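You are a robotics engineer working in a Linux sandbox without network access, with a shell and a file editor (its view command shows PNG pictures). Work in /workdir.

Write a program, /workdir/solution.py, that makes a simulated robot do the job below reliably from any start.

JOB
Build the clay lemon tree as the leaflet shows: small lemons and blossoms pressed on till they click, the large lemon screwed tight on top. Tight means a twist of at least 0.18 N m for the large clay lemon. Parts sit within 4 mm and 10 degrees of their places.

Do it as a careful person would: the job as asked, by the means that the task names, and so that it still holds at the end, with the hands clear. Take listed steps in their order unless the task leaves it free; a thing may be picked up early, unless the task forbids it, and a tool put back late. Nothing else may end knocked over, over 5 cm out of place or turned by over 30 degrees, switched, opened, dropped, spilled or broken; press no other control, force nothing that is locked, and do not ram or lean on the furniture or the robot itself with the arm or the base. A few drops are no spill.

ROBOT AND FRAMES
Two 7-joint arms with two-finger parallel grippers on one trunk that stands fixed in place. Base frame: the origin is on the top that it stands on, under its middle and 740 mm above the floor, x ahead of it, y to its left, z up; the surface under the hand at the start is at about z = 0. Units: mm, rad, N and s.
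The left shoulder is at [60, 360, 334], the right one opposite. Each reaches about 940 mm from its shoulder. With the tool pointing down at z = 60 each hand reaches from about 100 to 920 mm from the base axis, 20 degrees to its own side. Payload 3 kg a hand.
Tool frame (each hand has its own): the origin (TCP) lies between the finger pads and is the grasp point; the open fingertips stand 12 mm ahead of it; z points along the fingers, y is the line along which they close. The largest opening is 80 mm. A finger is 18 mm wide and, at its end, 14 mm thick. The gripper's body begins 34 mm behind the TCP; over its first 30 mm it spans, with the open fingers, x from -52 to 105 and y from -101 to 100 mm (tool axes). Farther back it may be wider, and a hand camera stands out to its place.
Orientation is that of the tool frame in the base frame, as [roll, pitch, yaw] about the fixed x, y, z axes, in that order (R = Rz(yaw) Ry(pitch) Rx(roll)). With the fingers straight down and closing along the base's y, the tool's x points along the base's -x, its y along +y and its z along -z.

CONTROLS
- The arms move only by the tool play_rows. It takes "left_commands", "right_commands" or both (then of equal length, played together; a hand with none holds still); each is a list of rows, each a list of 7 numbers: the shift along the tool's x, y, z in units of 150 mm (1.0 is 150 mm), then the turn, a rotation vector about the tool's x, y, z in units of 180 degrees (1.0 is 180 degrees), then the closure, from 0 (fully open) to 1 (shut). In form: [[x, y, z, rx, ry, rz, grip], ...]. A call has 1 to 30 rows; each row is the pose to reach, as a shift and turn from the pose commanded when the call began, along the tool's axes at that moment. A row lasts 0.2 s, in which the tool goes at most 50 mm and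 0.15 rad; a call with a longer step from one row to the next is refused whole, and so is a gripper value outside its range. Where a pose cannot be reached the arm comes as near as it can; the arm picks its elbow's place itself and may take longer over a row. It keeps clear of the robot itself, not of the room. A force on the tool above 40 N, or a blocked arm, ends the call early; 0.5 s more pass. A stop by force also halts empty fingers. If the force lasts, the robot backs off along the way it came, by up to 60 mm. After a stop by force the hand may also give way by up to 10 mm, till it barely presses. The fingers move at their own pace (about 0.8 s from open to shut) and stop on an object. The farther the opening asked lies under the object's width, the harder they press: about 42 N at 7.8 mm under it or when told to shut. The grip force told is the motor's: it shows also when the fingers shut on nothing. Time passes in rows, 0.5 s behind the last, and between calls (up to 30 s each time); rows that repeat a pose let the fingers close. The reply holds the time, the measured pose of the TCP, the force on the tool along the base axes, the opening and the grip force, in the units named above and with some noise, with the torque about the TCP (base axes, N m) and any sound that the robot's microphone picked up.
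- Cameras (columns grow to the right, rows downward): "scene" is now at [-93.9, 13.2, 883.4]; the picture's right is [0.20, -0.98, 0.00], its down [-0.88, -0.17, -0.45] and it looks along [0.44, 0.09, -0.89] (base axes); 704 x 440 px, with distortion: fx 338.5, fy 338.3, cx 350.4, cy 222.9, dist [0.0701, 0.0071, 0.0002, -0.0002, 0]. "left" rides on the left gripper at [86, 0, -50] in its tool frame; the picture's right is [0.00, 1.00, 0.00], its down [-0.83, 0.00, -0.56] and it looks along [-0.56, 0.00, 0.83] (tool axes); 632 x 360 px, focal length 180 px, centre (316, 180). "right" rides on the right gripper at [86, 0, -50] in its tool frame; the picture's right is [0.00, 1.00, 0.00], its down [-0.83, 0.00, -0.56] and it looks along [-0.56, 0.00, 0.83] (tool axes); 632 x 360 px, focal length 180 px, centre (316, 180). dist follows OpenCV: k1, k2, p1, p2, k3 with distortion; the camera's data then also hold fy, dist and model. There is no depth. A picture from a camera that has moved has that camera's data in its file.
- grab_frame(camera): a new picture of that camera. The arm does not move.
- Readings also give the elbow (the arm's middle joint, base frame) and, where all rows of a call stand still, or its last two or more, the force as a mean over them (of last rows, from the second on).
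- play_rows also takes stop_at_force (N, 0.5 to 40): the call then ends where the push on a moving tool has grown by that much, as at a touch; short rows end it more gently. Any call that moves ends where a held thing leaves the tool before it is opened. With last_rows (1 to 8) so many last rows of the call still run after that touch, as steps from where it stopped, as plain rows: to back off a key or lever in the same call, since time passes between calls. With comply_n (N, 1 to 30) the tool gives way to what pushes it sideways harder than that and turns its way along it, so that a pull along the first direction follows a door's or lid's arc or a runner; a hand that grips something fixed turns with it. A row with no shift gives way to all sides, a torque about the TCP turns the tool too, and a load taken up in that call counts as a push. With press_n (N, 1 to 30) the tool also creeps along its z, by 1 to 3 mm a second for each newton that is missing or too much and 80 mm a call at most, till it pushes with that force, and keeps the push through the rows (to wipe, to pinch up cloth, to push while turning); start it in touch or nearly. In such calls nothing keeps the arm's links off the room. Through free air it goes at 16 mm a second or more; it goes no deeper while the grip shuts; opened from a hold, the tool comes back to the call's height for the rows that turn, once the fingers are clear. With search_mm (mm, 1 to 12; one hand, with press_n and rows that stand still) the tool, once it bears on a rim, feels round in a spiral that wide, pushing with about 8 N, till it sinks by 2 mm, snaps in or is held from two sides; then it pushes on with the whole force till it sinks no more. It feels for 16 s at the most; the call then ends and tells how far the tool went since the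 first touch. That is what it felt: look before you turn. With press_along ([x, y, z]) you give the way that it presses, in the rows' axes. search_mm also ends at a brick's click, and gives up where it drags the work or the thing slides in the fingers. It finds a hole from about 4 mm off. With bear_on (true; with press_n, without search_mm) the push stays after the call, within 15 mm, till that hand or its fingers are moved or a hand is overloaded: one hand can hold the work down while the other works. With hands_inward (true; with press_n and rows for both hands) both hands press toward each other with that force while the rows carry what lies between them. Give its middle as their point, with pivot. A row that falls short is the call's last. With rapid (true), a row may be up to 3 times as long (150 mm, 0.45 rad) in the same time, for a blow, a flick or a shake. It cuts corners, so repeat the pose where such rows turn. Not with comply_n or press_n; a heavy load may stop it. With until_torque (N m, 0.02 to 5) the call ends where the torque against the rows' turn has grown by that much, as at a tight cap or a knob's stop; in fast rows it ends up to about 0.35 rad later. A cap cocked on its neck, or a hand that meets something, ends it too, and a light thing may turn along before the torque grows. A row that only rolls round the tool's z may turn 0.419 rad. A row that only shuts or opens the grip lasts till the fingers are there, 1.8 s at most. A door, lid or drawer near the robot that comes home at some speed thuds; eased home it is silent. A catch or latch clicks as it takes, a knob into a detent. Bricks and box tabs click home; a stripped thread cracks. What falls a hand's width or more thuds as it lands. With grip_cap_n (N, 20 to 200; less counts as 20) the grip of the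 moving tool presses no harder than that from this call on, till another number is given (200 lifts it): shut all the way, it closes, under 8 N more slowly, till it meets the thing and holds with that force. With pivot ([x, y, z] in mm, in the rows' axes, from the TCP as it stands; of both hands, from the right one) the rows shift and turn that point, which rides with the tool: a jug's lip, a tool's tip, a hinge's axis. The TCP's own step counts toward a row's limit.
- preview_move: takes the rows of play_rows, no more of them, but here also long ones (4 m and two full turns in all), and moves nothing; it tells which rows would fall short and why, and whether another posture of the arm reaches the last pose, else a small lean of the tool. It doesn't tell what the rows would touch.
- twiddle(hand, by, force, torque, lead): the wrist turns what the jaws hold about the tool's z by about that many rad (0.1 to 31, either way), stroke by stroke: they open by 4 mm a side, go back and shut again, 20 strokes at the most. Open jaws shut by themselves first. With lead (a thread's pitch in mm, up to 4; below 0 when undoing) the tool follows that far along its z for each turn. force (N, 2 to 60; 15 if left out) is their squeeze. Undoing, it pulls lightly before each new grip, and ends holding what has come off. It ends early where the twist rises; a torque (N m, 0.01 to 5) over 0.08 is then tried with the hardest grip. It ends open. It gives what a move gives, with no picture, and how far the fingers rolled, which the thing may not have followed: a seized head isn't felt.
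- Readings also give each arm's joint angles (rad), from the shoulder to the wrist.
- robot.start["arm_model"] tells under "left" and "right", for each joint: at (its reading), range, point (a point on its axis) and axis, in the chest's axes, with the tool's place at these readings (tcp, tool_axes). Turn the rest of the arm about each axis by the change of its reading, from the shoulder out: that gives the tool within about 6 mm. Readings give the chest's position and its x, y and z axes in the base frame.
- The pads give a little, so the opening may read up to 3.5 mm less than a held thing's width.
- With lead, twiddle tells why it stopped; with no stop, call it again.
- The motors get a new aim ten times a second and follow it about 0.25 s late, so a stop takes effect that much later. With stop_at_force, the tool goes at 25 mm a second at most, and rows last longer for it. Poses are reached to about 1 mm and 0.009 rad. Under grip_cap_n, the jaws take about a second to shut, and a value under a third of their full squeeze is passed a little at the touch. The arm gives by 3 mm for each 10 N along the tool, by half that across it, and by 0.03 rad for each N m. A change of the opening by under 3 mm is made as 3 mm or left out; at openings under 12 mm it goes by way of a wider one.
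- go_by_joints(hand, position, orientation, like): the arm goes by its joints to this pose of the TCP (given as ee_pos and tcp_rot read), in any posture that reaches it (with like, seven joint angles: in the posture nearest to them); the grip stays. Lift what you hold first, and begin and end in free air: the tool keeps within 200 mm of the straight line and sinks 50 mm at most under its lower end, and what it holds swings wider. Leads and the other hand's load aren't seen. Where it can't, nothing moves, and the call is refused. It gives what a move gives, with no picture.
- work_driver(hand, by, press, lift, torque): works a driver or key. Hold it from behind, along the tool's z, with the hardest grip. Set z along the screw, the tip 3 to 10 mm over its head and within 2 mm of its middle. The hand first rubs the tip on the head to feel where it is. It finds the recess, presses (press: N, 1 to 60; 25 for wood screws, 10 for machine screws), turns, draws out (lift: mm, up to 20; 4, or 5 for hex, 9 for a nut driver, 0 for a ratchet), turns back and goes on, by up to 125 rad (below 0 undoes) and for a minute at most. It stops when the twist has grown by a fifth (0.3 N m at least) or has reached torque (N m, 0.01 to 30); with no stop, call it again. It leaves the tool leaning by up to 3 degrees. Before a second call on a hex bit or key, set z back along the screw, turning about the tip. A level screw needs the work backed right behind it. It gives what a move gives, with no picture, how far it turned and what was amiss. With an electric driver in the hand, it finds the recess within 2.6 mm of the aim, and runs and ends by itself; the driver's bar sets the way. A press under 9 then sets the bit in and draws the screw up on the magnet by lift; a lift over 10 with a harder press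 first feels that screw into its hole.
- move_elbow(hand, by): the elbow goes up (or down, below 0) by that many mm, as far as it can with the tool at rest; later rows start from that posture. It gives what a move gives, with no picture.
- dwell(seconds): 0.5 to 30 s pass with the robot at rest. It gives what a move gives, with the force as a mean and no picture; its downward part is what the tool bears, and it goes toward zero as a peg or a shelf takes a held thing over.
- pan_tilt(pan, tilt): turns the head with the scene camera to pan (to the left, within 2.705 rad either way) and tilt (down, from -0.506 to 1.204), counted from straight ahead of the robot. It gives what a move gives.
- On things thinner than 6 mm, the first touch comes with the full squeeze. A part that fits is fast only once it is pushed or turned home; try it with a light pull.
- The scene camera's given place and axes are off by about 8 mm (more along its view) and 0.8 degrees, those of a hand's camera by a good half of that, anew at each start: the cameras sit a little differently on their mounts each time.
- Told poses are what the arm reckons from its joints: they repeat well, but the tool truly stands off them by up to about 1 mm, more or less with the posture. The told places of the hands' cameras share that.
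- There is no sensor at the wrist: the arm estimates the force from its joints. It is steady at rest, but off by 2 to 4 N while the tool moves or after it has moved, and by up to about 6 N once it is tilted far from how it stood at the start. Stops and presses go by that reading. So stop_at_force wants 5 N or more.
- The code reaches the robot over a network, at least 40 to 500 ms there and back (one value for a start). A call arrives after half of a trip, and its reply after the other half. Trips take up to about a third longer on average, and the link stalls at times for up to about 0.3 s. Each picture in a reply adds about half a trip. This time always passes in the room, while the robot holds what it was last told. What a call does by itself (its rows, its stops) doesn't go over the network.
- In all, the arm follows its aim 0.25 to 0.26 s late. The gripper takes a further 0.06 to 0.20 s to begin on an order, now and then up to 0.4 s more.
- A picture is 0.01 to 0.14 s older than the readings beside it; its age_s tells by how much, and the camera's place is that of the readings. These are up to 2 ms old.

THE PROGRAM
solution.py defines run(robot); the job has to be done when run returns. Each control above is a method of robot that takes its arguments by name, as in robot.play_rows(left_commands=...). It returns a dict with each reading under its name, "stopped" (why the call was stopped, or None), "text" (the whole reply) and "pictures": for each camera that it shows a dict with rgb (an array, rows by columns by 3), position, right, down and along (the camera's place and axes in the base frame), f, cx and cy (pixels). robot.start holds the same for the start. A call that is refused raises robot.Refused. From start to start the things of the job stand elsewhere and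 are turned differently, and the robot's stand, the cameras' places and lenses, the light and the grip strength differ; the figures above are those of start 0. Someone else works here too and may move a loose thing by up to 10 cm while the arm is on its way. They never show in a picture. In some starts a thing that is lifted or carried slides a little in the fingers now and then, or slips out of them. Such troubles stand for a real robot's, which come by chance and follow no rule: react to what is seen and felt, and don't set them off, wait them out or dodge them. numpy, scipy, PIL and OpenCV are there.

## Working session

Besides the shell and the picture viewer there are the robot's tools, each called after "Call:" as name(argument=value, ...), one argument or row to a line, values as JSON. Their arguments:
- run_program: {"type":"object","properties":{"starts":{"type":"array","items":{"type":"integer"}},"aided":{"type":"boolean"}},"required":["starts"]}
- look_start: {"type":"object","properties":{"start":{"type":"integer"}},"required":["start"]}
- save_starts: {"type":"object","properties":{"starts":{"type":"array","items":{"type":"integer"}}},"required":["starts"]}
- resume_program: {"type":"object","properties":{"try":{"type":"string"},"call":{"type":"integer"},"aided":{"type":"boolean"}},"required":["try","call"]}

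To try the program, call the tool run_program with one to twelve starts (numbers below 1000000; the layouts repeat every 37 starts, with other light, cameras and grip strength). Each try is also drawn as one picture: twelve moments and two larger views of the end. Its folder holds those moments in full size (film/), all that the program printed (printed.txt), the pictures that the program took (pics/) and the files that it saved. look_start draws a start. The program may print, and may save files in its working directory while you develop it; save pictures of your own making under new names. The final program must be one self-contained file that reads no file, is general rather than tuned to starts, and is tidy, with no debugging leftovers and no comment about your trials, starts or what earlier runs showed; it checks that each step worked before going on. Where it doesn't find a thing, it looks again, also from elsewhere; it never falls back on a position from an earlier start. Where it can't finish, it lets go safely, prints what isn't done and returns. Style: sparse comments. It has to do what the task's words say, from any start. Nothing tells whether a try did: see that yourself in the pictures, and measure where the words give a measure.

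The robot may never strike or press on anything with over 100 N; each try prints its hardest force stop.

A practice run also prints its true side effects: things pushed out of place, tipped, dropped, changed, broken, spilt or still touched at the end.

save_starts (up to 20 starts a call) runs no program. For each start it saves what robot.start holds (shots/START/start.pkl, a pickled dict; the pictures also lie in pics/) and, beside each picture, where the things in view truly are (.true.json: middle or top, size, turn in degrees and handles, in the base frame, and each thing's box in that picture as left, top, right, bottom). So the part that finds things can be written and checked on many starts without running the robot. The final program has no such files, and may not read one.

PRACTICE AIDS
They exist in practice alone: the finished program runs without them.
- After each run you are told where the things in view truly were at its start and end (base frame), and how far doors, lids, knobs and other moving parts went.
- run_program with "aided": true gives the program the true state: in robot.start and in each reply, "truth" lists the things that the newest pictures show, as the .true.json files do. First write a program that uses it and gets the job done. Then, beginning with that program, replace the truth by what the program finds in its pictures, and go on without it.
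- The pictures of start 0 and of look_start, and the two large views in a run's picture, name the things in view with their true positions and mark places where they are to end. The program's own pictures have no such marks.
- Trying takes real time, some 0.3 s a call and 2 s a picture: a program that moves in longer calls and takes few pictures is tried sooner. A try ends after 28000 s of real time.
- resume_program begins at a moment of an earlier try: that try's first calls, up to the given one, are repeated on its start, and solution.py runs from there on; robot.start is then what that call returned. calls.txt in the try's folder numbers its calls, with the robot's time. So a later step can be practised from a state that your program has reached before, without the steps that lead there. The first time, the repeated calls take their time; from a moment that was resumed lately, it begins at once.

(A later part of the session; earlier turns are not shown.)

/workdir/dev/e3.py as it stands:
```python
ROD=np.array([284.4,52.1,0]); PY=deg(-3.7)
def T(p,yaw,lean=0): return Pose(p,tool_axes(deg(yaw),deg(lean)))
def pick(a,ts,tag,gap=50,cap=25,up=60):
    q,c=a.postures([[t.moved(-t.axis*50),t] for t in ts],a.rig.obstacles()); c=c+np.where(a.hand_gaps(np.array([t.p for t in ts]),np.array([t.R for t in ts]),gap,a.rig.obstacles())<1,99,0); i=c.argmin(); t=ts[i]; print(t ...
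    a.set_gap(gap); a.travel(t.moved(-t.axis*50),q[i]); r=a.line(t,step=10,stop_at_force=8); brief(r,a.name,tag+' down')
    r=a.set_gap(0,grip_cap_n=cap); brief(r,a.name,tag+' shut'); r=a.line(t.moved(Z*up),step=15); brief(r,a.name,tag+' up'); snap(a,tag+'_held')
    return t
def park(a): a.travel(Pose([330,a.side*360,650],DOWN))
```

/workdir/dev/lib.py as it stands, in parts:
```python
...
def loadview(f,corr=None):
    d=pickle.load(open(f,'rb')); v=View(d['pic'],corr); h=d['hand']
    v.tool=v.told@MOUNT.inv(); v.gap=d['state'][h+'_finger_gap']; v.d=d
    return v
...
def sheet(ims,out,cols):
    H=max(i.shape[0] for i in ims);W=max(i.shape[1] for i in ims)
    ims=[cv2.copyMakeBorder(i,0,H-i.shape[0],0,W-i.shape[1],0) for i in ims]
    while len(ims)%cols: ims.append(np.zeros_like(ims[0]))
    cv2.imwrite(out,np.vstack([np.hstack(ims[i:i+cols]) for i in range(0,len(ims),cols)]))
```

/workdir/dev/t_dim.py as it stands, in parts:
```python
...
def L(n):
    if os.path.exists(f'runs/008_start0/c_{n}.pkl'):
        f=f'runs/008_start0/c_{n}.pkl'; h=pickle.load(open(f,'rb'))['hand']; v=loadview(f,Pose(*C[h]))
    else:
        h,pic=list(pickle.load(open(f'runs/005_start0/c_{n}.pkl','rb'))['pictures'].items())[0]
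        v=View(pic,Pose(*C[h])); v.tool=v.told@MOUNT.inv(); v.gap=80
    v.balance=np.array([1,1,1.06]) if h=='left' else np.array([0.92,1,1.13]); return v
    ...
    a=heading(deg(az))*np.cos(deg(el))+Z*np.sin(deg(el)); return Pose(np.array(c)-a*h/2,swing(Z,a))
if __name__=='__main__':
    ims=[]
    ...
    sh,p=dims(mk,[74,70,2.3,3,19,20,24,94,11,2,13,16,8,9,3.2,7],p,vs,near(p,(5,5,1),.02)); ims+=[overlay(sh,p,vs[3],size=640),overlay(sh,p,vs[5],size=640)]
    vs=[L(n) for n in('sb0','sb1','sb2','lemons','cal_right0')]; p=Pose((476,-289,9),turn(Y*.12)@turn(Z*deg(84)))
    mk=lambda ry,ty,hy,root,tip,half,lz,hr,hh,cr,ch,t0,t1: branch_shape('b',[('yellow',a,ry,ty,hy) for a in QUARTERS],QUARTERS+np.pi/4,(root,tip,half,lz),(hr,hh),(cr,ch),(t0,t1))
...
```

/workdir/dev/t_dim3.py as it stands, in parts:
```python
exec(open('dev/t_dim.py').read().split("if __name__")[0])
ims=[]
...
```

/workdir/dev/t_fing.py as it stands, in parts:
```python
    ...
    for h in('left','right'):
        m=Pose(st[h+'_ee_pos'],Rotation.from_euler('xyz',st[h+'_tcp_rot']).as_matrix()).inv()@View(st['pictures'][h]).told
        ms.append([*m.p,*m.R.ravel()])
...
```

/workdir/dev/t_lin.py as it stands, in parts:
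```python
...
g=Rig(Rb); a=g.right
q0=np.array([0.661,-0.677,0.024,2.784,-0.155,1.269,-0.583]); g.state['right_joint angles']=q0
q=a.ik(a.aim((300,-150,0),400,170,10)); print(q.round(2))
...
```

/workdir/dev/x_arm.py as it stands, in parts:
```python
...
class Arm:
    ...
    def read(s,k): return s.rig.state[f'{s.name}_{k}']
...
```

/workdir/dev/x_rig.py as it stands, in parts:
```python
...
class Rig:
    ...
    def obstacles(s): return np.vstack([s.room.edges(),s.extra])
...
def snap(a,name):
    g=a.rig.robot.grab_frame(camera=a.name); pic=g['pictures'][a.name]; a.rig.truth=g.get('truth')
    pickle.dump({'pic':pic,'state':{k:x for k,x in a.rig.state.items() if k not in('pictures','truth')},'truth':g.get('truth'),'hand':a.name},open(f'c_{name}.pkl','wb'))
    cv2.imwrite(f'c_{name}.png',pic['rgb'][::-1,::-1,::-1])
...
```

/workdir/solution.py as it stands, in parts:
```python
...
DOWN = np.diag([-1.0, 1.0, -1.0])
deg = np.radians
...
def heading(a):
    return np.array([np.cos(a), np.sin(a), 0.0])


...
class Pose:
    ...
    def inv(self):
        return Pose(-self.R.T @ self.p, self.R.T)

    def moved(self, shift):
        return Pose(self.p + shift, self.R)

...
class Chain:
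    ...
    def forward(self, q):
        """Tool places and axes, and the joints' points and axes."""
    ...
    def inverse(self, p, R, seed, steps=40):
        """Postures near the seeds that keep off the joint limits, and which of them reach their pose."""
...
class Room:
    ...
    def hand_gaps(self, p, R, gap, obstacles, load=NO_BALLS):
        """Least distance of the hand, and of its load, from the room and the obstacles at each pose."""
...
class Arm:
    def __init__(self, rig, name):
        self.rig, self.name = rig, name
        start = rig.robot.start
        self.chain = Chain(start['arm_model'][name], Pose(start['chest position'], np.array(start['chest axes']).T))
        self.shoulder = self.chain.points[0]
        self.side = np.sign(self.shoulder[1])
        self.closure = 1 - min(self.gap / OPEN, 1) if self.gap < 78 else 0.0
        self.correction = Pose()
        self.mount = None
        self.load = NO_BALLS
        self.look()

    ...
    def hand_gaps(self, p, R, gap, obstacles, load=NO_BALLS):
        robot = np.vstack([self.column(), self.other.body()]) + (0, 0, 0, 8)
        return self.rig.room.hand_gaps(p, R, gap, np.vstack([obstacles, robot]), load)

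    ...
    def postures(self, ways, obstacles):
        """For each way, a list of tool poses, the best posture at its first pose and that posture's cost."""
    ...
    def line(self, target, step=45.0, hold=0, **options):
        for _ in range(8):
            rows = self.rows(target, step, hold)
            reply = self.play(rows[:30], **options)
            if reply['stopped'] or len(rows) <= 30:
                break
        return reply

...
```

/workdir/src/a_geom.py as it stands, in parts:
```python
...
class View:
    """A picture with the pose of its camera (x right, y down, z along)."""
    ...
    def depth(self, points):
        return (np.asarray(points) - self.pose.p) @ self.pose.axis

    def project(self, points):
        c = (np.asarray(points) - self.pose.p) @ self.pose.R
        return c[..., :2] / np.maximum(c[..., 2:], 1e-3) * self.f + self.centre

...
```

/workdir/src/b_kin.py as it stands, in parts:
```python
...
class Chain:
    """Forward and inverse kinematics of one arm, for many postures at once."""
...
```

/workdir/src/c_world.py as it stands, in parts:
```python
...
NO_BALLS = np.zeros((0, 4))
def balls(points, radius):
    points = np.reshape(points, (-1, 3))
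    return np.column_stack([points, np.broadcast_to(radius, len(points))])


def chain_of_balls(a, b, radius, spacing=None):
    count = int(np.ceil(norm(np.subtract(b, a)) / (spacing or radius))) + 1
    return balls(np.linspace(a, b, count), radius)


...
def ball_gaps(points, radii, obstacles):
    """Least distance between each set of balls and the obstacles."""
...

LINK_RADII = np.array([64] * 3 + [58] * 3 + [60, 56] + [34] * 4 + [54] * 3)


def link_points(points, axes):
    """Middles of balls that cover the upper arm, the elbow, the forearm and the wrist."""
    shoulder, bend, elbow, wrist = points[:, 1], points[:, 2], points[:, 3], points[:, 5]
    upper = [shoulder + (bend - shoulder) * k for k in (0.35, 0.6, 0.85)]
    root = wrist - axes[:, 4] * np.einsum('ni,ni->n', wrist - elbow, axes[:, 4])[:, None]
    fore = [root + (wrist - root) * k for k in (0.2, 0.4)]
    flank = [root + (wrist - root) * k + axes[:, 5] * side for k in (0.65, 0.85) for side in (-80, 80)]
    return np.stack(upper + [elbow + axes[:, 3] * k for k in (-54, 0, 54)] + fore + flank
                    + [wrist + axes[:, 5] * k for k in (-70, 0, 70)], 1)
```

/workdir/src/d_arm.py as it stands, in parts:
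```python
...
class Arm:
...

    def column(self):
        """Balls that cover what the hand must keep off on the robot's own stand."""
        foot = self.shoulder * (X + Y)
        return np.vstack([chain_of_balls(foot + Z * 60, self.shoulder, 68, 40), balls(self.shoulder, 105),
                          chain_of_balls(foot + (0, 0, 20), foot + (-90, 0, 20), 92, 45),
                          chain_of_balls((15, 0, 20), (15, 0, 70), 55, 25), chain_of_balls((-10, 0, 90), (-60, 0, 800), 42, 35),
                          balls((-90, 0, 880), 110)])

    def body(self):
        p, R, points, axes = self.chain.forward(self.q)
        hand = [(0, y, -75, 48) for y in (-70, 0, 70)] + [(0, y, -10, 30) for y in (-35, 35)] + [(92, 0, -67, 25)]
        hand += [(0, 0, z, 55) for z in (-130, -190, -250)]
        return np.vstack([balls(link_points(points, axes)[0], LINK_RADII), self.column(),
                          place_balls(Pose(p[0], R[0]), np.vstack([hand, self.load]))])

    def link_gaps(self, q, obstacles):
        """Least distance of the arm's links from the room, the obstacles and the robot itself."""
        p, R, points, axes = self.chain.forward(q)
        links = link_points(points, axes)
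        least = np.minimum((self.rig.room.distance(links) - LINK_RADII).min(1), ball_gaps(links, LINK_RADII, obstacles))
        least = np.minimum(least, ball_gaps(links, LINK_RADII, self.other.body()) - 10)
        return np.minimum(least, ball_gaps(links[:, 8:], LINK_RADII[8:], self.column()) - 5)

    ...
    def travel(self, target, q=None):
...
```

```bash
cd /workdir && cat > dev/fake.py <<'EOF'
# offline stand-in for the robot: ideal kinematics, no contact. usage: python3 dev/fake.py START
import pickle,sys,os,runpy,numpy as np,copy
from scipy.spatial.transform import Rotation
class Fake:
    class Refused(Exception): pass
    def __init__(s,n,ns):
        s.ns=ns; s.start=pickle.load(open(f'/workdir/shots/{n}/start.pkl','rb')); s.st={k:v for k,v in s.start.items() if k not in('pictures','arm_model')}
        P=ns['Pose']; s.ch={h:ns['Chain'](s.start['arm_model'][h],P(s.start['chest position'],np.array(s.start['chest axes']).T)) for h in('left','right')}
        s.mount={h:s.pose(h).inv()@ns['View'](s.start['pictures'][h]).told for h in s.ch}; s.calls=0
    def pose(s,h): return s.ns['Pose'](s.st[h+'_ee_pos'],Rotation.from_euler('xyz',s.st[h+'_tcp_rot']).as_matrix())
    def put(s,h,T,seed):
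        q,ok=s.ch[h].inverse(T.p[None],T.R[None],[seed],20); p,R=s.ch[h].forward(q)[:2]
        s.st[h+'_joint angles']=q[0].tolist(); s.st[h+'_ee_pos']=p[0].round(1).tolist(); s.st[h+'_tcp_rot']=Rotation.from_matrix(R[0]).as_euler('xyz').tolist()
        if not ok[0]: print('FAKE: short',h,T.p.round())
    def out(s): s.calls+=1; return dict(s.st,stopped=None,text='',pictures={})
    def go_by_joints(s,hand,position,orientation,like):
        s.put(hand,s.ns['Pose'](position,Rotation.from_euler('xyz',orientation).as_matrix()),like); return s.out()
    def play_rows(s,left_commands=None,right_commands=None,**k):
        for h,rows in(('left',left_commands),('right',right_commands)):
            if rows:
                T=s.pose(h)
                for r in rows:
                    s.put(h,T@s.ns['Pose'](np.array(r[:3])*150,s.ns['turn'](np.array(r[3:6])*np.pi)),s.st[h+'_joint angles']); s.st[h+'_finger_gap']=max(80*(1-r[6]),22)
        return s.out()
    def grab_frame(s,camera):
        pic=dict(s.start['pictures'][camera])
        if camera!='scene':
            c=s.pose(camera)@s.mount[camera]; pic.update(position=c.p,right=c.R[:,0],down=c.R[:,1],along=c.R[:,2])
        return {'pictures':{camera:pic}}
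    def __getattr__(s,n): return lambda **k:s.out()
if __name__=='__main__':
    ns={'__name__':'sol'}; exec(compile(open('/workdir/solution.py').read(),'solution.py','exec'),ns)
    os.makedirs('/tmp/fake',exist_ok=True); os.chdir('/tmp/fake'); ns['run'](Fake(int(sys.argv[1]),ns))
EOF
cat > dev/t_reach.py <<'EOF'
exec(open('dev/lib.py').read()); exec(open('dev/x_rig.py').read()); exec(open('dev/e3.py').read())
sys.path.insert(0,'dev'); from fake import Fake
g=Rig(Fake(0,globals())); L,R=g.left,g.right
for a,o in ((L,R),(R,L)):
    o.line(Pose([400,o.side*300,420],DOWN)); park(o)
    for P in ((240,380,38),(242,459,28),(186,400,28)):
      print(a.name,P)
      for lean in (0,-15,-30,-45,15,30):
        ts=[T(P,y,lean) for y in range(-180,180,30)]; t0=time.time()
        q,c=a.postures([[t.moved(-t.axis*40),t] for t in ts],g.obstacles())
        h=a.hand_gaps(np.array([t.p for t in ts]),np.array([t.R for t in ts]),40,g.obstacles())
        print('%4d'%lean,' '.join('  h ' if k<2 else '  . ' if x>99 else '%4.1f'%x for x,k in zip(c,h)),round(time.time()-t0,2))
    a.line(Pose([400,a.side*300,420],DOWN))
EOF
python3 dev/t_reach.py
```

```text
left (240, 380, 38)
   0   .    .    .    h    h    .    h    .    .    h    h    .  0.04
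 -15   .    .    .    h    h    h    h    h    h    h    .    .  0.04
 -30  6.0   .    .    h    h    h    h    h    h    h    .   7.0 0.05
 -45   h    h    h    h    h    h    h    h    h    h    h    h  0.05
  15   h    h    h    h    .    .    .    .    .    h    h    h  0.05
  30   h    h    h    h    .   7.1  5.9  6.3   .    h    h    h  0.05
left (242, 459, 28)
   0   .    .    .    h    .    .    .    .    .    .    .    .  0.04
 -15   .    h    h    h    h    h    h    h    h    .    .    .  0.04
 -30  4.1   h    h    h    h    h    h    h    h    .    .   6.5 0.05
 -45   h    h    h    h    h    h    h    h    h    h    h    h  0.05
  15   h    h    h    .    .    .    .    h    .    .    .    h  0.05
  30   h    h    h    .    .   6.6  4.0   h    h    h    h    h  0.05
left (186, 400, 28)
   0   h    h    h    h    h    h    h    h    h    h    h    h  0.04
 -15   .    .    h    h    h    h    h    h    h    h    h    h  0.04
 -30   .    .    h    h    h    h    h    h    h    h    h    h  0.04
 -45   h    h    h    h    h    h    h    h    h    h    h    h  0.05
  15   h    h    h    h    h    h    h    h    h    h    h    h  0.04
  30   h    h    h    h    h    h    h    h    h    h    h    h  0.04
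right (240, 380, 38)
   0   .    .    .    h    h    .    h    .    .    h    h    .  0.05
 -15  3.4   .    .    h    h    h    h    h    h    h   1.3  2.1 0.05
 -30  2.1   .    .    h    h    h    h    h    h    h   0.6  0.7 0.05
 -45   h    h    h    h    h    h    h    h    h    h    h    h  0.05
  15   h    h    h    h   4.0   .   3.0   .    .    h    h    h  0.05
  30   h    h    h    h   5.7  1.0  2.0   .    .    h    h    h  0.05
right (242, 459, 28)
   0   .    .    .    h    .    .    .    .    .    .    .    .  0.04
 -15   .    h    h    h    h    h    h    h    h    .    .    .  0.05
 -30   .    h    h    h    h    h    h    h    h   3.0  3.4   .  0.05
 -45   h    h    h    h    h    h    h    h    h    h    h    h  0.05
  15   h    h    h    .    .    .    .    h    .    .    .    h  0.05
  30   h    h    h   3.0   .    .    .    h    h    h    h    h  0.05
right (186, 400, 28)
   0   h    h    h    h    h    h    h    h    h    h    h    h  0.05
 -15   .    .    h    h    h    h    h    h    h    h    h    h  0.05
 -30   .    .    h    h    h    h    h    h    h    h    h    h  0.05
 -45   h    h    h    h    h    h    h    h    h    h    h    h  0.05
  15   h    h    h    h    h    h    h    h    h    h    h    h  0.05
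  30   h    h    h    h    h    h    h    h    h    h    h    h  0.05
```

```bash
cd /workdir && cat showtruth.py && python3 - <<'EOF'
import json,glob,numpy as np,pickle
for n in range(37):
    st=pickle.load(open(f'shots/{n}/start.pkl','rb'))
    T={}
    for f in glob.glob(f'shots/{n}/pics/*.true.json'):
        d=json.load(open(f)); d=d if isinstance(d,list) else d.get('things',d)
        for t in d: T[(t['name'],tuple(t['centre']))]=t
    o=[]
    for t in T.values():
        c=np.array(t['centre']); d=min(np.hypot(c[0]-60,c[1]-360),np.hypot(c[0]-60,c[1]+360))
        if d<185: o.append(f"{t['name'].split()[0]}{t['name'].split()[-1][:3]}({c[0]:.0f},{c[1]:.0f},{c[2]:.0f})t{t.get('tilt',0)} d{d:.0f}")
    print(n,' '.join(o))
EOF
```

```text
import json,sys,glob
for s in map(int,sys.argv[1:]):
    seen={}
    for c in ('scene','left','right'):
        for t in json.load(open(f'shots/{s}/pics/000_{c}.true.json'))['things']:
            seen[(t['name'],tuple(t['centre']))]=t
    print('start',s)
    for k in sorted(seen):
        t=seen[k]; print('  ',t['name'],t['centre'],t['size'],t['yaw'],t['tilt'],{a:b for a,b in t.items() if a not in('name','centre','size','yaw','tilt','box','foot_top_z')} or '')
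0 longpie(240,380,27)t0 d181 shortpie(216,274,18)t0 d178 whiteblo(212,-294,20)t0 d166
1 longpie(217,324,27)t0 d161 whiteblo(220,-312,20)t0 d167
2 longpie(228,406,27)t0 d174 shortpie(213,264,18)t0 d181 smalllem(183,-352,15)t98 d123 whiteblo(194,-283,20)t0 d155
3 whiteblo(212,-294,20)t0 d166
4 whiteblo(161,-281,10)t68 d128
5 shortpie(216,274,18)t0 d178 whiteblo(193,-283,20)t0 d154
6 longpie(216,332,27)t0 d158 shortpie(216,274,18)t0 d178 whiteblo(222,-289,20)t0 d177
7 shortpie(235,368,18)t0 d175 whiteblo(199,-238,20)t0 d185 whiteblo(175,-291,20)t0 d134
8 longpie(216,390,27)t0 d159 shortpie(222,305,18)t0 d171 whiteblo(198,-294,20)t0 d153
9 longpie(242,334,27)t0 d184 shortpie(224,290,18)t0 d178 whiteblo(200,-289,20)t0 d157
10 longpie(199,386,27)t0 d141 shortpie(186,322,18)t0 d132 whiteblo(162,-236,20)t0 d161 whiteblo(164,-317,20)t0 d113
11 longpie(216,332,27)t0 d158 shortpie(216,274,18)t0 d178 whiteblo(203,-286,20)t0 d161
12 longpie(216,332,27)t0 d158 whiteblo(212,-294,20)t0 d166
13 whiteblo(237,-400,20)t0 d181
14 longpie(216,390,27)t0 d159 longpie(215,449,18)t0 d179 shortpie(216,274,18)t0 d178 whiteblo(130,-217,11)t180 d159 whiteblo(170,-310,10)t69 d121
15 smalllem(197,-315,25)t84 d144
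16 longpie(217,317,27)t0 d163 smalllem(243,-361,15)t98 d183
17 shortpie(215,279,18)t0 d175 whiteblo(191,-305,20)t0 d142
18 longpie(216,390,27)t0 d159 longpie(216,332,27)t0 d158 whiteblo(229,-348,11)t70 d169 whiteblo(189,-239,20)t0 d177 whiteblo(212,-294,20)t0 d166
19 
20 whiteblo(221,-333,10)t69 d163
21 smalllem(223,-284,25)t83 d180
22 longpie(235,349,27)t0 d175 whiteblo(200,-315,20)t0 d147
23 longpie(216,390,27)t0 d159 longpie(216,332,27)t0 d158 whiteblo(188,-230,20)t0 d182 whiteblo(213,-278,20)t0 d174 smalllem(204,-332,25)t84 d147
24 longpie(232,363,27)t0 d172 whiteblo(173,-277,20)t0 d140
25 
26 
27 shortpie(219,295,18)t0 d172 whiteblo(189,-300,20)t0 d142
28 smalllem(220,-294,31)t0 d173 whiteblo(168,-326,20)t0 d113 whiteblo(168,-212,20)t0 d183
29 whiteblo(170,-289,10)t70 d131
30 longpie(230,383,27)t0 d172 shortpie(223,335,18)t0 d165 whiteblo(223,-322,20)t0 d167
31 whiteblo(190,-243,20)t0 d175 whiteblo(216,-287,20)t0 d172
32 whiteblo(212,-294,20)t0 d166
33 longpie(216,332,27)t0 d158 whiteblo(198,-313,20)t0 d146
34 
35 longpie(238,351,27)t0 d178 whiteblo(192,-244,20)t0 d176 whiteblo(212,-294,20)t0 d166
36 longpie(239,380,27)t0 d180 whiteblo(202,-329,20)t0 d145 whiteblo(202,-272,20)t0 d167
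```

```bash
cd /workdir && python3 - <<'EOF'
s=open('src/d_arm.py').read()
a=s.index("    def column(self):"); b=s.index("    def body(self):")
s=s[:a]+'''    def column(self):
        """Balls that cover what the hand must keep off on the robot's own stand."""
        foot = self.shoulder * (X + Y)
        plate = [foot + (x, y, 15) for x in (-35, -85) for y in (-30, 30)]
        return np.vstack([chain_of_balls(foot + Z * 80, self.shoulder, 58, 25), balls([foot + Z * 10, foot + Z * 40], (73, 68)), balls(plate, 72),
                          chain_of_balls((15, 0, 20), (15, 0, 70), 55, 25), chain_of_balls((-10, 0, 90), (-60, 0, 800), 42, 35),
                          balls((-90, 0, 880), 110)])

'''+s[b:]
s=s.replace("ball_gaps(links[:, 8:], LINK_RADII[8:], self.column()) - 5)","ball_gaps(links[:, FOREARM:], LINK_RADII[FOREARM:], self.column()) - 5)")
open('src/d_arm.py','w').write(s)
s=open('src/c_world.py').read()
s=s.replace("LINK_RADII = np.array([64] * 3 + [58] * 3 + [60, 56] + [34] * 4 + [54] * 3)","LINK_RADII = np.array([58] * 4 + [64] * 3 + [58] * 3 + [60, 56] + [34] * 4 + [54] * 3)\nFOREARM = 12")
s=s.replace("    upper = [shoulder + (bend - shoulder) * k for k in (0.35, 0.6, 0.85)]","    upper = [shoulder + axes[:, 1] * k for k in (-72, -30, 30, 72)] + [shoulder + (bend - shoulder) * k for k in (0.35, 0.6, 0.85)]")
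s=s.replace("cover the upper arm, the elbow","cover the shoulder, the upper arm, the elbow")
open('src/c_world.py','w').write(s)
EOF
python3 - <<'EOF'
import pickle
st=pickle.load(open('/workdir/shots/0/start.pkl','rb')); m=st['arm_model']['left']
for k in m: print(k,m[k])
EOF
sed -i 's/print(.%4d.%lean,/print("%4d"%lean,/; s/,round(time.time()-t0,2))/)/; s/for P in .*/for P in ((240,380,38),(164,317,22)):/; s/for lean in (0,-15,-30,-45,15,30)/for lean in (0,-15,-28,15,30,45)/' dev/t_reach.py; python3 dev/t_reach.py
```

```text
at [0.56706, -0.08971, 0.06964, 2.07171, 0.00681, 1.1596, 0.63355]
range [[-2.86234, 2.86234], [-1.72788, 1.72788], [-2.86234, 2.86234], [0.10472, 3.03687], [-2.86234, 2.86234], [-0.57596, 3.12414], [-3.64774, 2.07694]]
point [[60.0, 360.0, 0.0], [60.0, 360.0, 0.0], [36.1, 375.2, 314.8], [102.2, 326.3, 322.1], [412.1, 97.9, 244.2], [412.1, 97.9, 244.2], [483.0, 45.8, 137.2]]
axis [[0.0, 0.0, -1.0], [0.5372, 0.8435, 0.0], [0.0756, -0.0481, -0.996], [0.5943, 0.8042, 0.0062], [-0.7386, 0.5427, 0.3998], [0.5921, 0.8058, 0.0], [0.0001, -0.0001, 1.0]]
slides [False, False, False, False, False, False, False]
tcp [482.9, 45.9, 37.2]
tool_axes [[-1.0, 0.0002, 0.0001], [0.0002, 1.0, 0.0001], [-0.0001, 0.0001, -1.0]]
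left (240, 380, 38)
   0   .    .    .    .    .    .    .    .    .    .    .    . 
 -15   .    .    .    .    .    .    h    h    .    .    .    . 
 -28  6.1   .    .    .    h    h    h    h    h    .    .   5.0
  15   h    h    .    .    .    .    .    .    .    .    .    . 
  30   h    h    h    .    .   5.4  5.1  4.5  5.5   .    h    h 
  45   h    h    h    .   4.0  3.0  2.6  2.7  3.5   .    h    h 
left (164, 317, 22)
   0   h    h    h    h    h    h    h    h    h    h    h    h 
 -15   .    h    h    h    h    h    h    h    h    h    .    . 
 -28   .    h    h    h    h    h    h    h    h    h    .    . 
  15   h    h    h    h    h    h    h    h    h    h    h    h 
  30   h    h    h    h    h    h    h    h    h    h    h    h 
  45   h    h    h    h   5.0  4.7  4.6   h    h    h    h    h 
right (240, 380, 38)
   0   .    .    .    .    .    .    .    .    .    .    .    . 
 -15  1.3   .    .    .    .    .    h    h   2.0  1.1  0.9  1.1
 -28  1.3   .    .    .    h    h    h    h    h   0.7  0.7  0.6
  15   h    h   2.0  1.0  4.0  3.2  1.2   .    .    .    .    . 
  30   h    h    h   0.7  2.9  0.6  1.7   .    .    .    h    h 
  45   h    h    h   2.9  0.9  1.0   .    .    .    .    h    h 
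right (164, 317, 22)
   0   h    h    h    h    h    h    h    h    h    h    h    h 
 -15  2.9   h    h    h    h    h    h    h    h    h   0.8  1.1
 -28  1.0   h    h    h    h    h    h    h    h    h   1.5  0.9
  15   h    h    h    h    h    h    h    h    h    h    h    h 
  30   h    h    h    h    h    h    h    h    h    h    h    h 
  45   h    h    h    h   2.1  2.0  1.1   h    h    h    h    h 
```

```bash
cd /workdir && cat > dev/t_links.py <<'EOF'
exec(open('dev/lib.py').read())
ims=[]
for n in (0,5):
    st=pickle.load(open(f'shots/{n}/start.pkl','rb')); v=View(st['pictures']['scene']); im=cv2.resize(v.rgb[...,::-1],None,fx=1.4,fy=1.4)
    for h in('left','right'):
        ch=Chain(st['arm_model'][h],Pose(st['chest position'],np.array(st['chest axes']).T)); p,R,pts,ax=ch.forward(st[h+'_joint angles'])
        for i,(c,r) in enumerate(zip(link_points(pts,ax)[0],LINK_RADII)):
            if i<10: continue
            u=v.project(c)*1.4; col=(0,0,255) if i in(12,14,16) else (0,200,0)
            cv2.circle(im,tuple(u.astype(int).tolist()),int(r*v.f/v.depth(c)*1.4),col,1)
    ims.append(im[:300])
sheet(ims,'pics/m1.png',1)
EOF
python3 dev/t_links.py
```

```text
(no output)
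```

View /workdir/pics/m1.png

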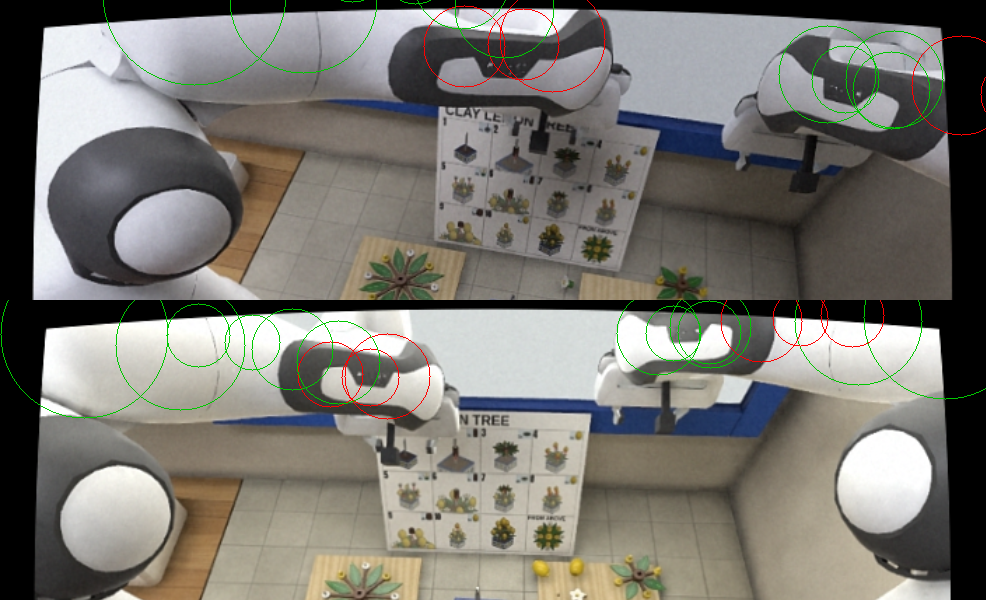

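```bash
cd /workdir && ls runs/012_start0/film; python3 -c "
import cv2;print(cv2.imread('runs/012_start0/film.png').shape)"
```

```text
00_0s.png
01_0s.png
02_5s.png
03_5s.png
04_5s.png
05_5s.png
06_12s.png
07_12s.png
08_12s.png
09_12s.png
10_13s.png
11_13s.png
(1000, 1280, 3)
```

View /workdir/runs/012_start0/film.png

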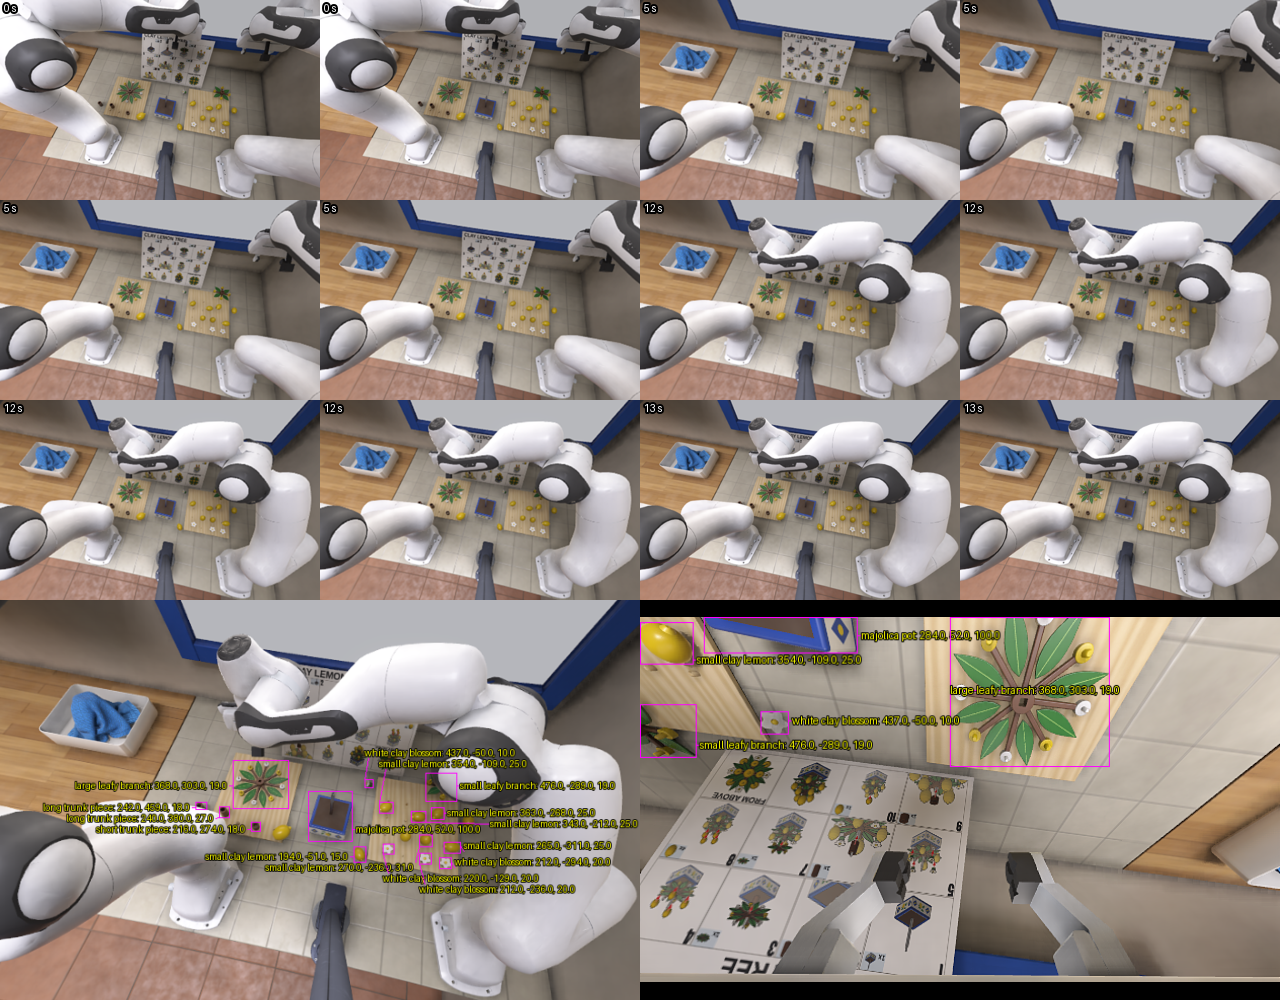

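```bash
cd /workdir && python3 - <<'EOF'
s=open('src/c_world.py').read()
a=s.index("LINK_RADII =")
s=s[:a]+'''LINK_RADII = np.array([58] * 4 + [64] * 3 + [58] * 3 + [60, 58] + [42, 38] + [56, 54])
FOREARM = 12


def link_points(points, axes, side):
    """Middles of balls that cover the shoulder, the upper arm, the elbow, the forearm and the wrist."""
    shoulder, bend, elbow, wrist = points[:, 1], points[:, 2], points[:, 3], points[:, 5]
    upper = [shoulder + axes[:, 1] * k for k in (-72, -30, 30, 72)] + [shoulder + (bend - shoulder) * k for k in (0.35, 0.6, 0.85)]
    root = wrist - axes[:, 4] * np.einsum('ni,ni->n', wrist - elbow, axes[:, 4])[:, None]
    fore = [root + (wrist - root) * k - axes[:, 5] * side * out for k, out in ((0.2, 0), (0.42, 8), (0.62, 50), (0.8, 82), (1, 0), (1, 76))]
    return np.stack(upper + [elbow + axes[:, 3] * k for k in (-54, 0, 54)] + fore, 1)
'''
open('src/c_world.py','w').write(s)
s=open('src/d_arm.py').read()
s=s.replace("link_points(points, axes)","link_points(points, axes, self.side)")
open('src/d_arm.py','w').write(s)
EOF
cat > dev/e4r.py <<'EOF'
def run(robot):
    g=Rig(robot); L,R=g.left,g.right; g.extra=balls([(x,y,20) for x in range(200,400,40) for y in range(-400,500,40)],35)
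    for a in (L,R): a.line(Pose([400,a.side*max(200,abs(a.pose.p[1])),420],DOWN))
    park(L); log=[]
    for a,foot,cases in ((R,(60,360),[(-20,150,-25,85),(-20,180,-25,85),(-40,0,40,85),(-60,30,0,85),(-60,120,0,85),(-60,-60,0,85)]),(R,(60,-360),[(20,0,45,85),(20,-160,-28,85)])):
      for bearing,yaw,lean,z in cases:
        h=heading(deg(bearing)); t=T(np.array([*foot,z])+h*250,yaw,lean)
        try: a.travel(t)
        except Trouble as e: print(bearing,yaw,lean,e); continue
        rows=a.rows(t.moved(-h*209),step=7); r=robot.preview_move(**{a.name+'_commands':rows})
        print(foot,bearing,yaw,lean,r['text'][:400].replace('\n',' ')); q=a.q; o=[]
        for k in range(1,31):
            u=t.moved(-h*209*k/30); q,ok=a.chain.inverse(u.p[None],u.R[None],[q],10); q=q[0]
            o.append('%d:%.0f/%.0f%s'%(k,a.hand_gaps(u.p[None],u.R[None],80,NO_BALLS)[0]+8,a.link_gaps(q,np.array([[0,0,9e3,1.]]))[0],'' if ok[0] else '!'))
        log.append(' '.join(o))
    open('log.txt','w').write('\n'.join(log))
EOF
cat src/[a-d]_*.py dev/x_rig.py dev/e3.py dev/e4r.py > solution.py; python3 dev/fake.py 0; python3 dev/t_reach.py | tail -14
```

```text
(60, 360) -20 150 -25 
(60, 360) -20 180 -25 
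(60, 360) -40 0 40 
-60 30 0 no free way for the right arm
(60, 360) -60 120 0 
-60 -60 0 no free way for the right arm
(60, -360) 20 0 45 
(60, -360) 20 -160 -28 
right (240, 380, 38)
   0   .    .    .    .    .    .    .    .    .    .    .    . 
 -15  1.6   .    .    .    .    .    h    h   2.2  1.3  1.2  1.5
 -28  1.3   .    .    .    h    h    h    h    h   0.7  0.8  0.6
  15   h    h   2.1  1.2  4.0  3.5  1.6   .    .    .    .    . 
  30   h    h    h   0.7  4.0  0.6  1.7   .    .    .    h    h 
  45   h    h    h   2.2  0.8  0.6   .    .    .    .    h    h 
right (164, 317, 22)
   0   h    h    h    h    h    h    h    h    h    h    h    h 
 -15   .    h    h    h    h    h    h    h    h    h   0.8  1.3
 -28  1.3   h    h    h    h    h    h    h    h    h   0.6  0.9
  15   h    h    h    h    h    h    h    h    h    h    h    h 
  30   h    h    h    h    h    h    h    h    h    h    h    h 
  45   h    h    h    h   1.3  0.7  0.6   h    h    h    h    h 
```

Call:
run_program(
  starts=[0],
  aided=true,
)

```text
start 0: the program ran to its end; ended at 36 s after 22 calls; force stops 0; side effects: none; picture: runs/014_start0/film.png
truly, at the start (base frame, mm): majolica pot middle [284.0, 52.0, 100.0], turned -4.0 degrees; long trunk piece middle [240.0, 380.0, 27.0], turned -177.0 degrees; long trunk piece middle [242.0, 459.0, 18.0], turned 31.0 degrees; short trunk piece middle [216.0, 274.0, 18.0], turned -90.0 degrees; large leafy branch middle [368.0, 303.0, 19.0], turned -90.0 degrees; small leafy branch middle [476.0, -289.0, 19.0], turned 84.0 degrees; small clay lemon middle [354.0, -109.0, 25.0], turned -120.0 degrees; small clay lemon middle [363.0, -268.0, 25.0], turned -103.0 degrees; small clay lemon middle [270.0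, -236.0, 31.0], turned -90.0 degrees; small clay lemon middle [265.0, -311.0, 25.0], turned -11.0 degrees; white clay blossom middle [437.0, -50.0, 10.0], turned -34.0 degrees; white clay blossom middle [220.0, -129.0, 20.0], turned 83.0 degrees; white clay blossom middle [212.0, -236.0, 20.0], turned -90.0 degrees; white clay blossom middle [212.0, -294.0, 20.0], turned -90.0 degrees; small clay lemon middle [194.0, -51.0, 15.0], turned 115.0 degrees; small clay lemon middle [343.0, -212.0, 25.0], turned -145.0 degrees
truly, at the end (base frame, mm): majolica pot middle [284.0, 52.0, 100.0], turned -4.0 degrees; long trunk piece middle [240.0, 380.0, 27.0], turned -177.0 degrees; long trunk piece middle [242.0, 459.0, 18.0], turned 31.0 degrees; short trunk piece middle [216.0, 274.0, 18.0], turned -90.0 degrees; large leafy branch middle [368.0, 303.0, 19.0], turned -90.0 degrees; small leafy branch middle [476.0, -289.0, 19.0], turned 84.0 degrees; small clay lemon middle [354.0, -109.0, 25.0], turned -120.0 degrees; small clay lemon middle [363.0, -268.0, 25.0], turned -103.0 degrees; small clay lemon middle [270.0, -236.0, 31.0], turned -90.0 degrees; small clay lemon middle [265.0, -311.0, 25.0], turned -11.0 degrees; white clay blossom middle [437.0, -50.0, 10.0], turned -34.0 degrees; white clay blossom middle [220.0, -129.0, 20.0], turned 83.0 degrees; white clay blossom middle [212.0, -236.0, 20.0], turned -90.0 degrees; white clay blossom middle [212.0, -294.0, 20.0], turned -90.0 degrees; small clay lemon middle [194.0, -51.0, 15.0], turned 115.0 degrees; small clay lemon middle [343.0, -212.0, 25.0], turned -145.0 degrees
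(60, 360) -20 150 -25 right hand would fall short: row 18, 19, 20, 21, 22, 23, 24, 25, 26, 27, 28, 29, 30 (row 18: the arm would meet the other arm; short by 10.0 mm and 0.0 rad; no clear posture reaches the last pose from here)
(60, 360) -20 180 -25 right hand would fall short: row 16, 17, 18, 19, 20, 21, 22, 23, 24, 25, 26, 27, 28, 29, 30 (row 16: the arm would meet the other arm; short by 5.0 mm and 0.0 rad; no clear posture reaches the last pose from here)
(60, 360) -40 0 40 right hand would fall short: row 16, 17, 18, 19, 20, 21, 22, 23, 24, 25, 26, 27, 28, 29, 30 (row 16: the arm would meet the robot's body; short by 6.0 mm and 0.0 rad; no clear posture reaches the last pose from here)
-60 30 0 no free way for the right arm
(60, 360) -60 120 0 right hand would fall short: row 12, 13, 14, 15, 16, 17, 18, 19, 20, 21, 22, 23, 24, 25, 26, 27, 28, 29, 30 (row 12: the arm would meet the other arm; short by 3.0 mm and 0.0 rad; no clear posture reaches the last pose from here)
-60 -60 0 no free way for the right arm
(60, -360) 20 0 45 right hand would fall short: row 18, 19, 20, 21, 22, 23, 24, 25, 26, 27, 28, 29, 30 (row 18: joint 4 at its end (1 is at the shoulder); short by 5.0 mm and 0.0 rad; no clear posture reaches the last pose from here)
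(60, -360) 20 -160 -28 right hand would fall short: row 11, 12, 13, 14, 15, 16, 17, 18, 19, 20, 21, 22, 23, 24, 25, 26, 27, 28, 29, 30 (row 11: the arm would meet the robot's body; short by 6.0 mm and 0.0 rad; no clear posture reaches the last pose from here)
```

```bash
cd /workdir && cat $(ls -d runs/* | tail -1)/log.txt
```

```text
1:79/78 2:79/71 3:79/65 4:79/58 5:79/52 6:79/45 7:79/38 8:79/32 9:79/25 10:79/19 11:79/12 12:79/6 13:79/-0 14:67/-7 15:60/-13 16:50/-19 17:43/-25 18:37/-31 19:30/-37 20:23/-43 21:16/-49 22:9/-55 23:2/-60 24:-5/-65 25:-12/-70 26:-18/-75 27:-25/-79 28:-32/-82 29:-39/-85 30:-46/-86
1:79/80 2:79/80 3:79/74 4:79/68 5:79/61 6:79/55 7:79/48 8:79/42 9:79/35 10:79/29 11:79/22 12:79/16 13:71/10 14:65/3 15:55/-3 16:48/-9 17:41/-16 18:34/-22 19:27/-28 20:21/-34 21:14/-40 22:7/-47 23:-0/-53 24:-7/-59 25:-14/-64 26:-21/-70 27:-28/-76 28:-35/-81 29:-41/-86 30:-48/-91
1:47/83 2:47/81 3:47/79 4:48/76 5:49/74 6:51/72 7:53/69 8:55/67 9:57/64 10:60/61 11:63/55 12:64/49 13:57/43 14:51/37 15:45/31 16:39/26 17:32/20 18:25/14 19:18/9 20:12/3 21:5/-2 22:-1/-8 23:-8/-13 24:-14/-18 25:-21/-23 26:-27/-28 27:-32/-33 28:-38/-37 29:-42/-42 30:-47/-46
1:63/43 2:69/43 3:76/43 4:80/43 5:43/44 6:37/44 7:30/45 8:23/46 9:16/46 10:9/46 11:2/46 12:-5/47 13:-11/47 14:-18/46 15:-25/40 16:-31/35 17:-38/29 18:-44/23 19:-51/18 20:-57/12 21:-63/6 22:-68/-0 23:-73/-7 24:-76/-13 25:-77/-19 26:-77/-26 27:-77/-32 28:-80/-38 29:-87/-44 30:-93/-50
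1:79/48 2:79/48 3:79/48 4:79/48 5:79/48 6:79/48 7:79/48 8:79/48 9:79/48 10:79/48 11:75/48 12:68/48 13:61/48 14:54/48 15:47/48! 16:40/47! 17:33/47! 18:26/47! 19:19/47! 20:12/46! 21:5/46! 22:-2/46! 23:-9/42! 24:-16/37! 25:-23/32! 26:-29/26! 27:-36/20! 28:-43/14! 29:-50/7! 30:-56/4!
1:79/57 2:79/57 3:79/57 4:79/57 5:79/57 6:79/56! 7:79/56! 8:79/56! 9:79/50! 10:79/44! 11:79/38! 12:79/30! 13:79/21! 14:72/11! 15:65/-2! 16:56/-17! 17:49/-35! 18:42/-57! 19:35/-82! 20:28/-106! 21:21/-117! 22:14/-101! 23:7/-48! 24:0/42! 25:-7/43! 26:-14/45! 27:-21/45! 28:-28/45! 29:-35/45! 30:-42/45!
```

```bash
cd /workdir && cat > dev/t_board.py <<'EOF'
exec(open('dev/t_dim.py').read().split("if __name__")[0])
def ortho(v,z,x0,x1,y0,y1,s):
    xs=np.arange(x1,x0,-1/s); ys=np.arange(y1,y0,-1/s); P=np.stack(list(np.meshgrid(xs,ys,indexing='ij'))+[np.full((len(xs),len(ys)),z)],-1)
    return cv2.remap(v.rgb,np.float32(v.project(P)),None,cv2.INTER_CUBIC)[...,::-1].copy()
def grid(im,x0,x1,y0,y1,s):
    for x in range(x0,x1,50): cv2.putText(im,str(x),(0,int((x1-x)*s)),0,.4,(255,0,0)); cv2.line(im,(0,int((x1-x)*s)),(im.shape[1],int((x1-x)*s)),(255,0,0),1)
    for y in range(y0,y1,50): cv2.putText(im,str(y),(int((y1-y)*s),10),0,.4,(255,0,0)); cv2.line(im,(int((y1-y)*s),0),(int((y1-y)*s),im.shape[0]),(255,0,0),1)
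    return im
ims=[]
for n,box in(('rodtop',(150,520,150,470)),('cal_right0',(150,520,-400,-50))):
    ims.append(grid(ortho(L(n),9,*box,2.2),*box,2.2))
sheet(ims,'pics/m1.png',2)
EOF
python3 dev/t_board.py
```

```text
(no output)
```

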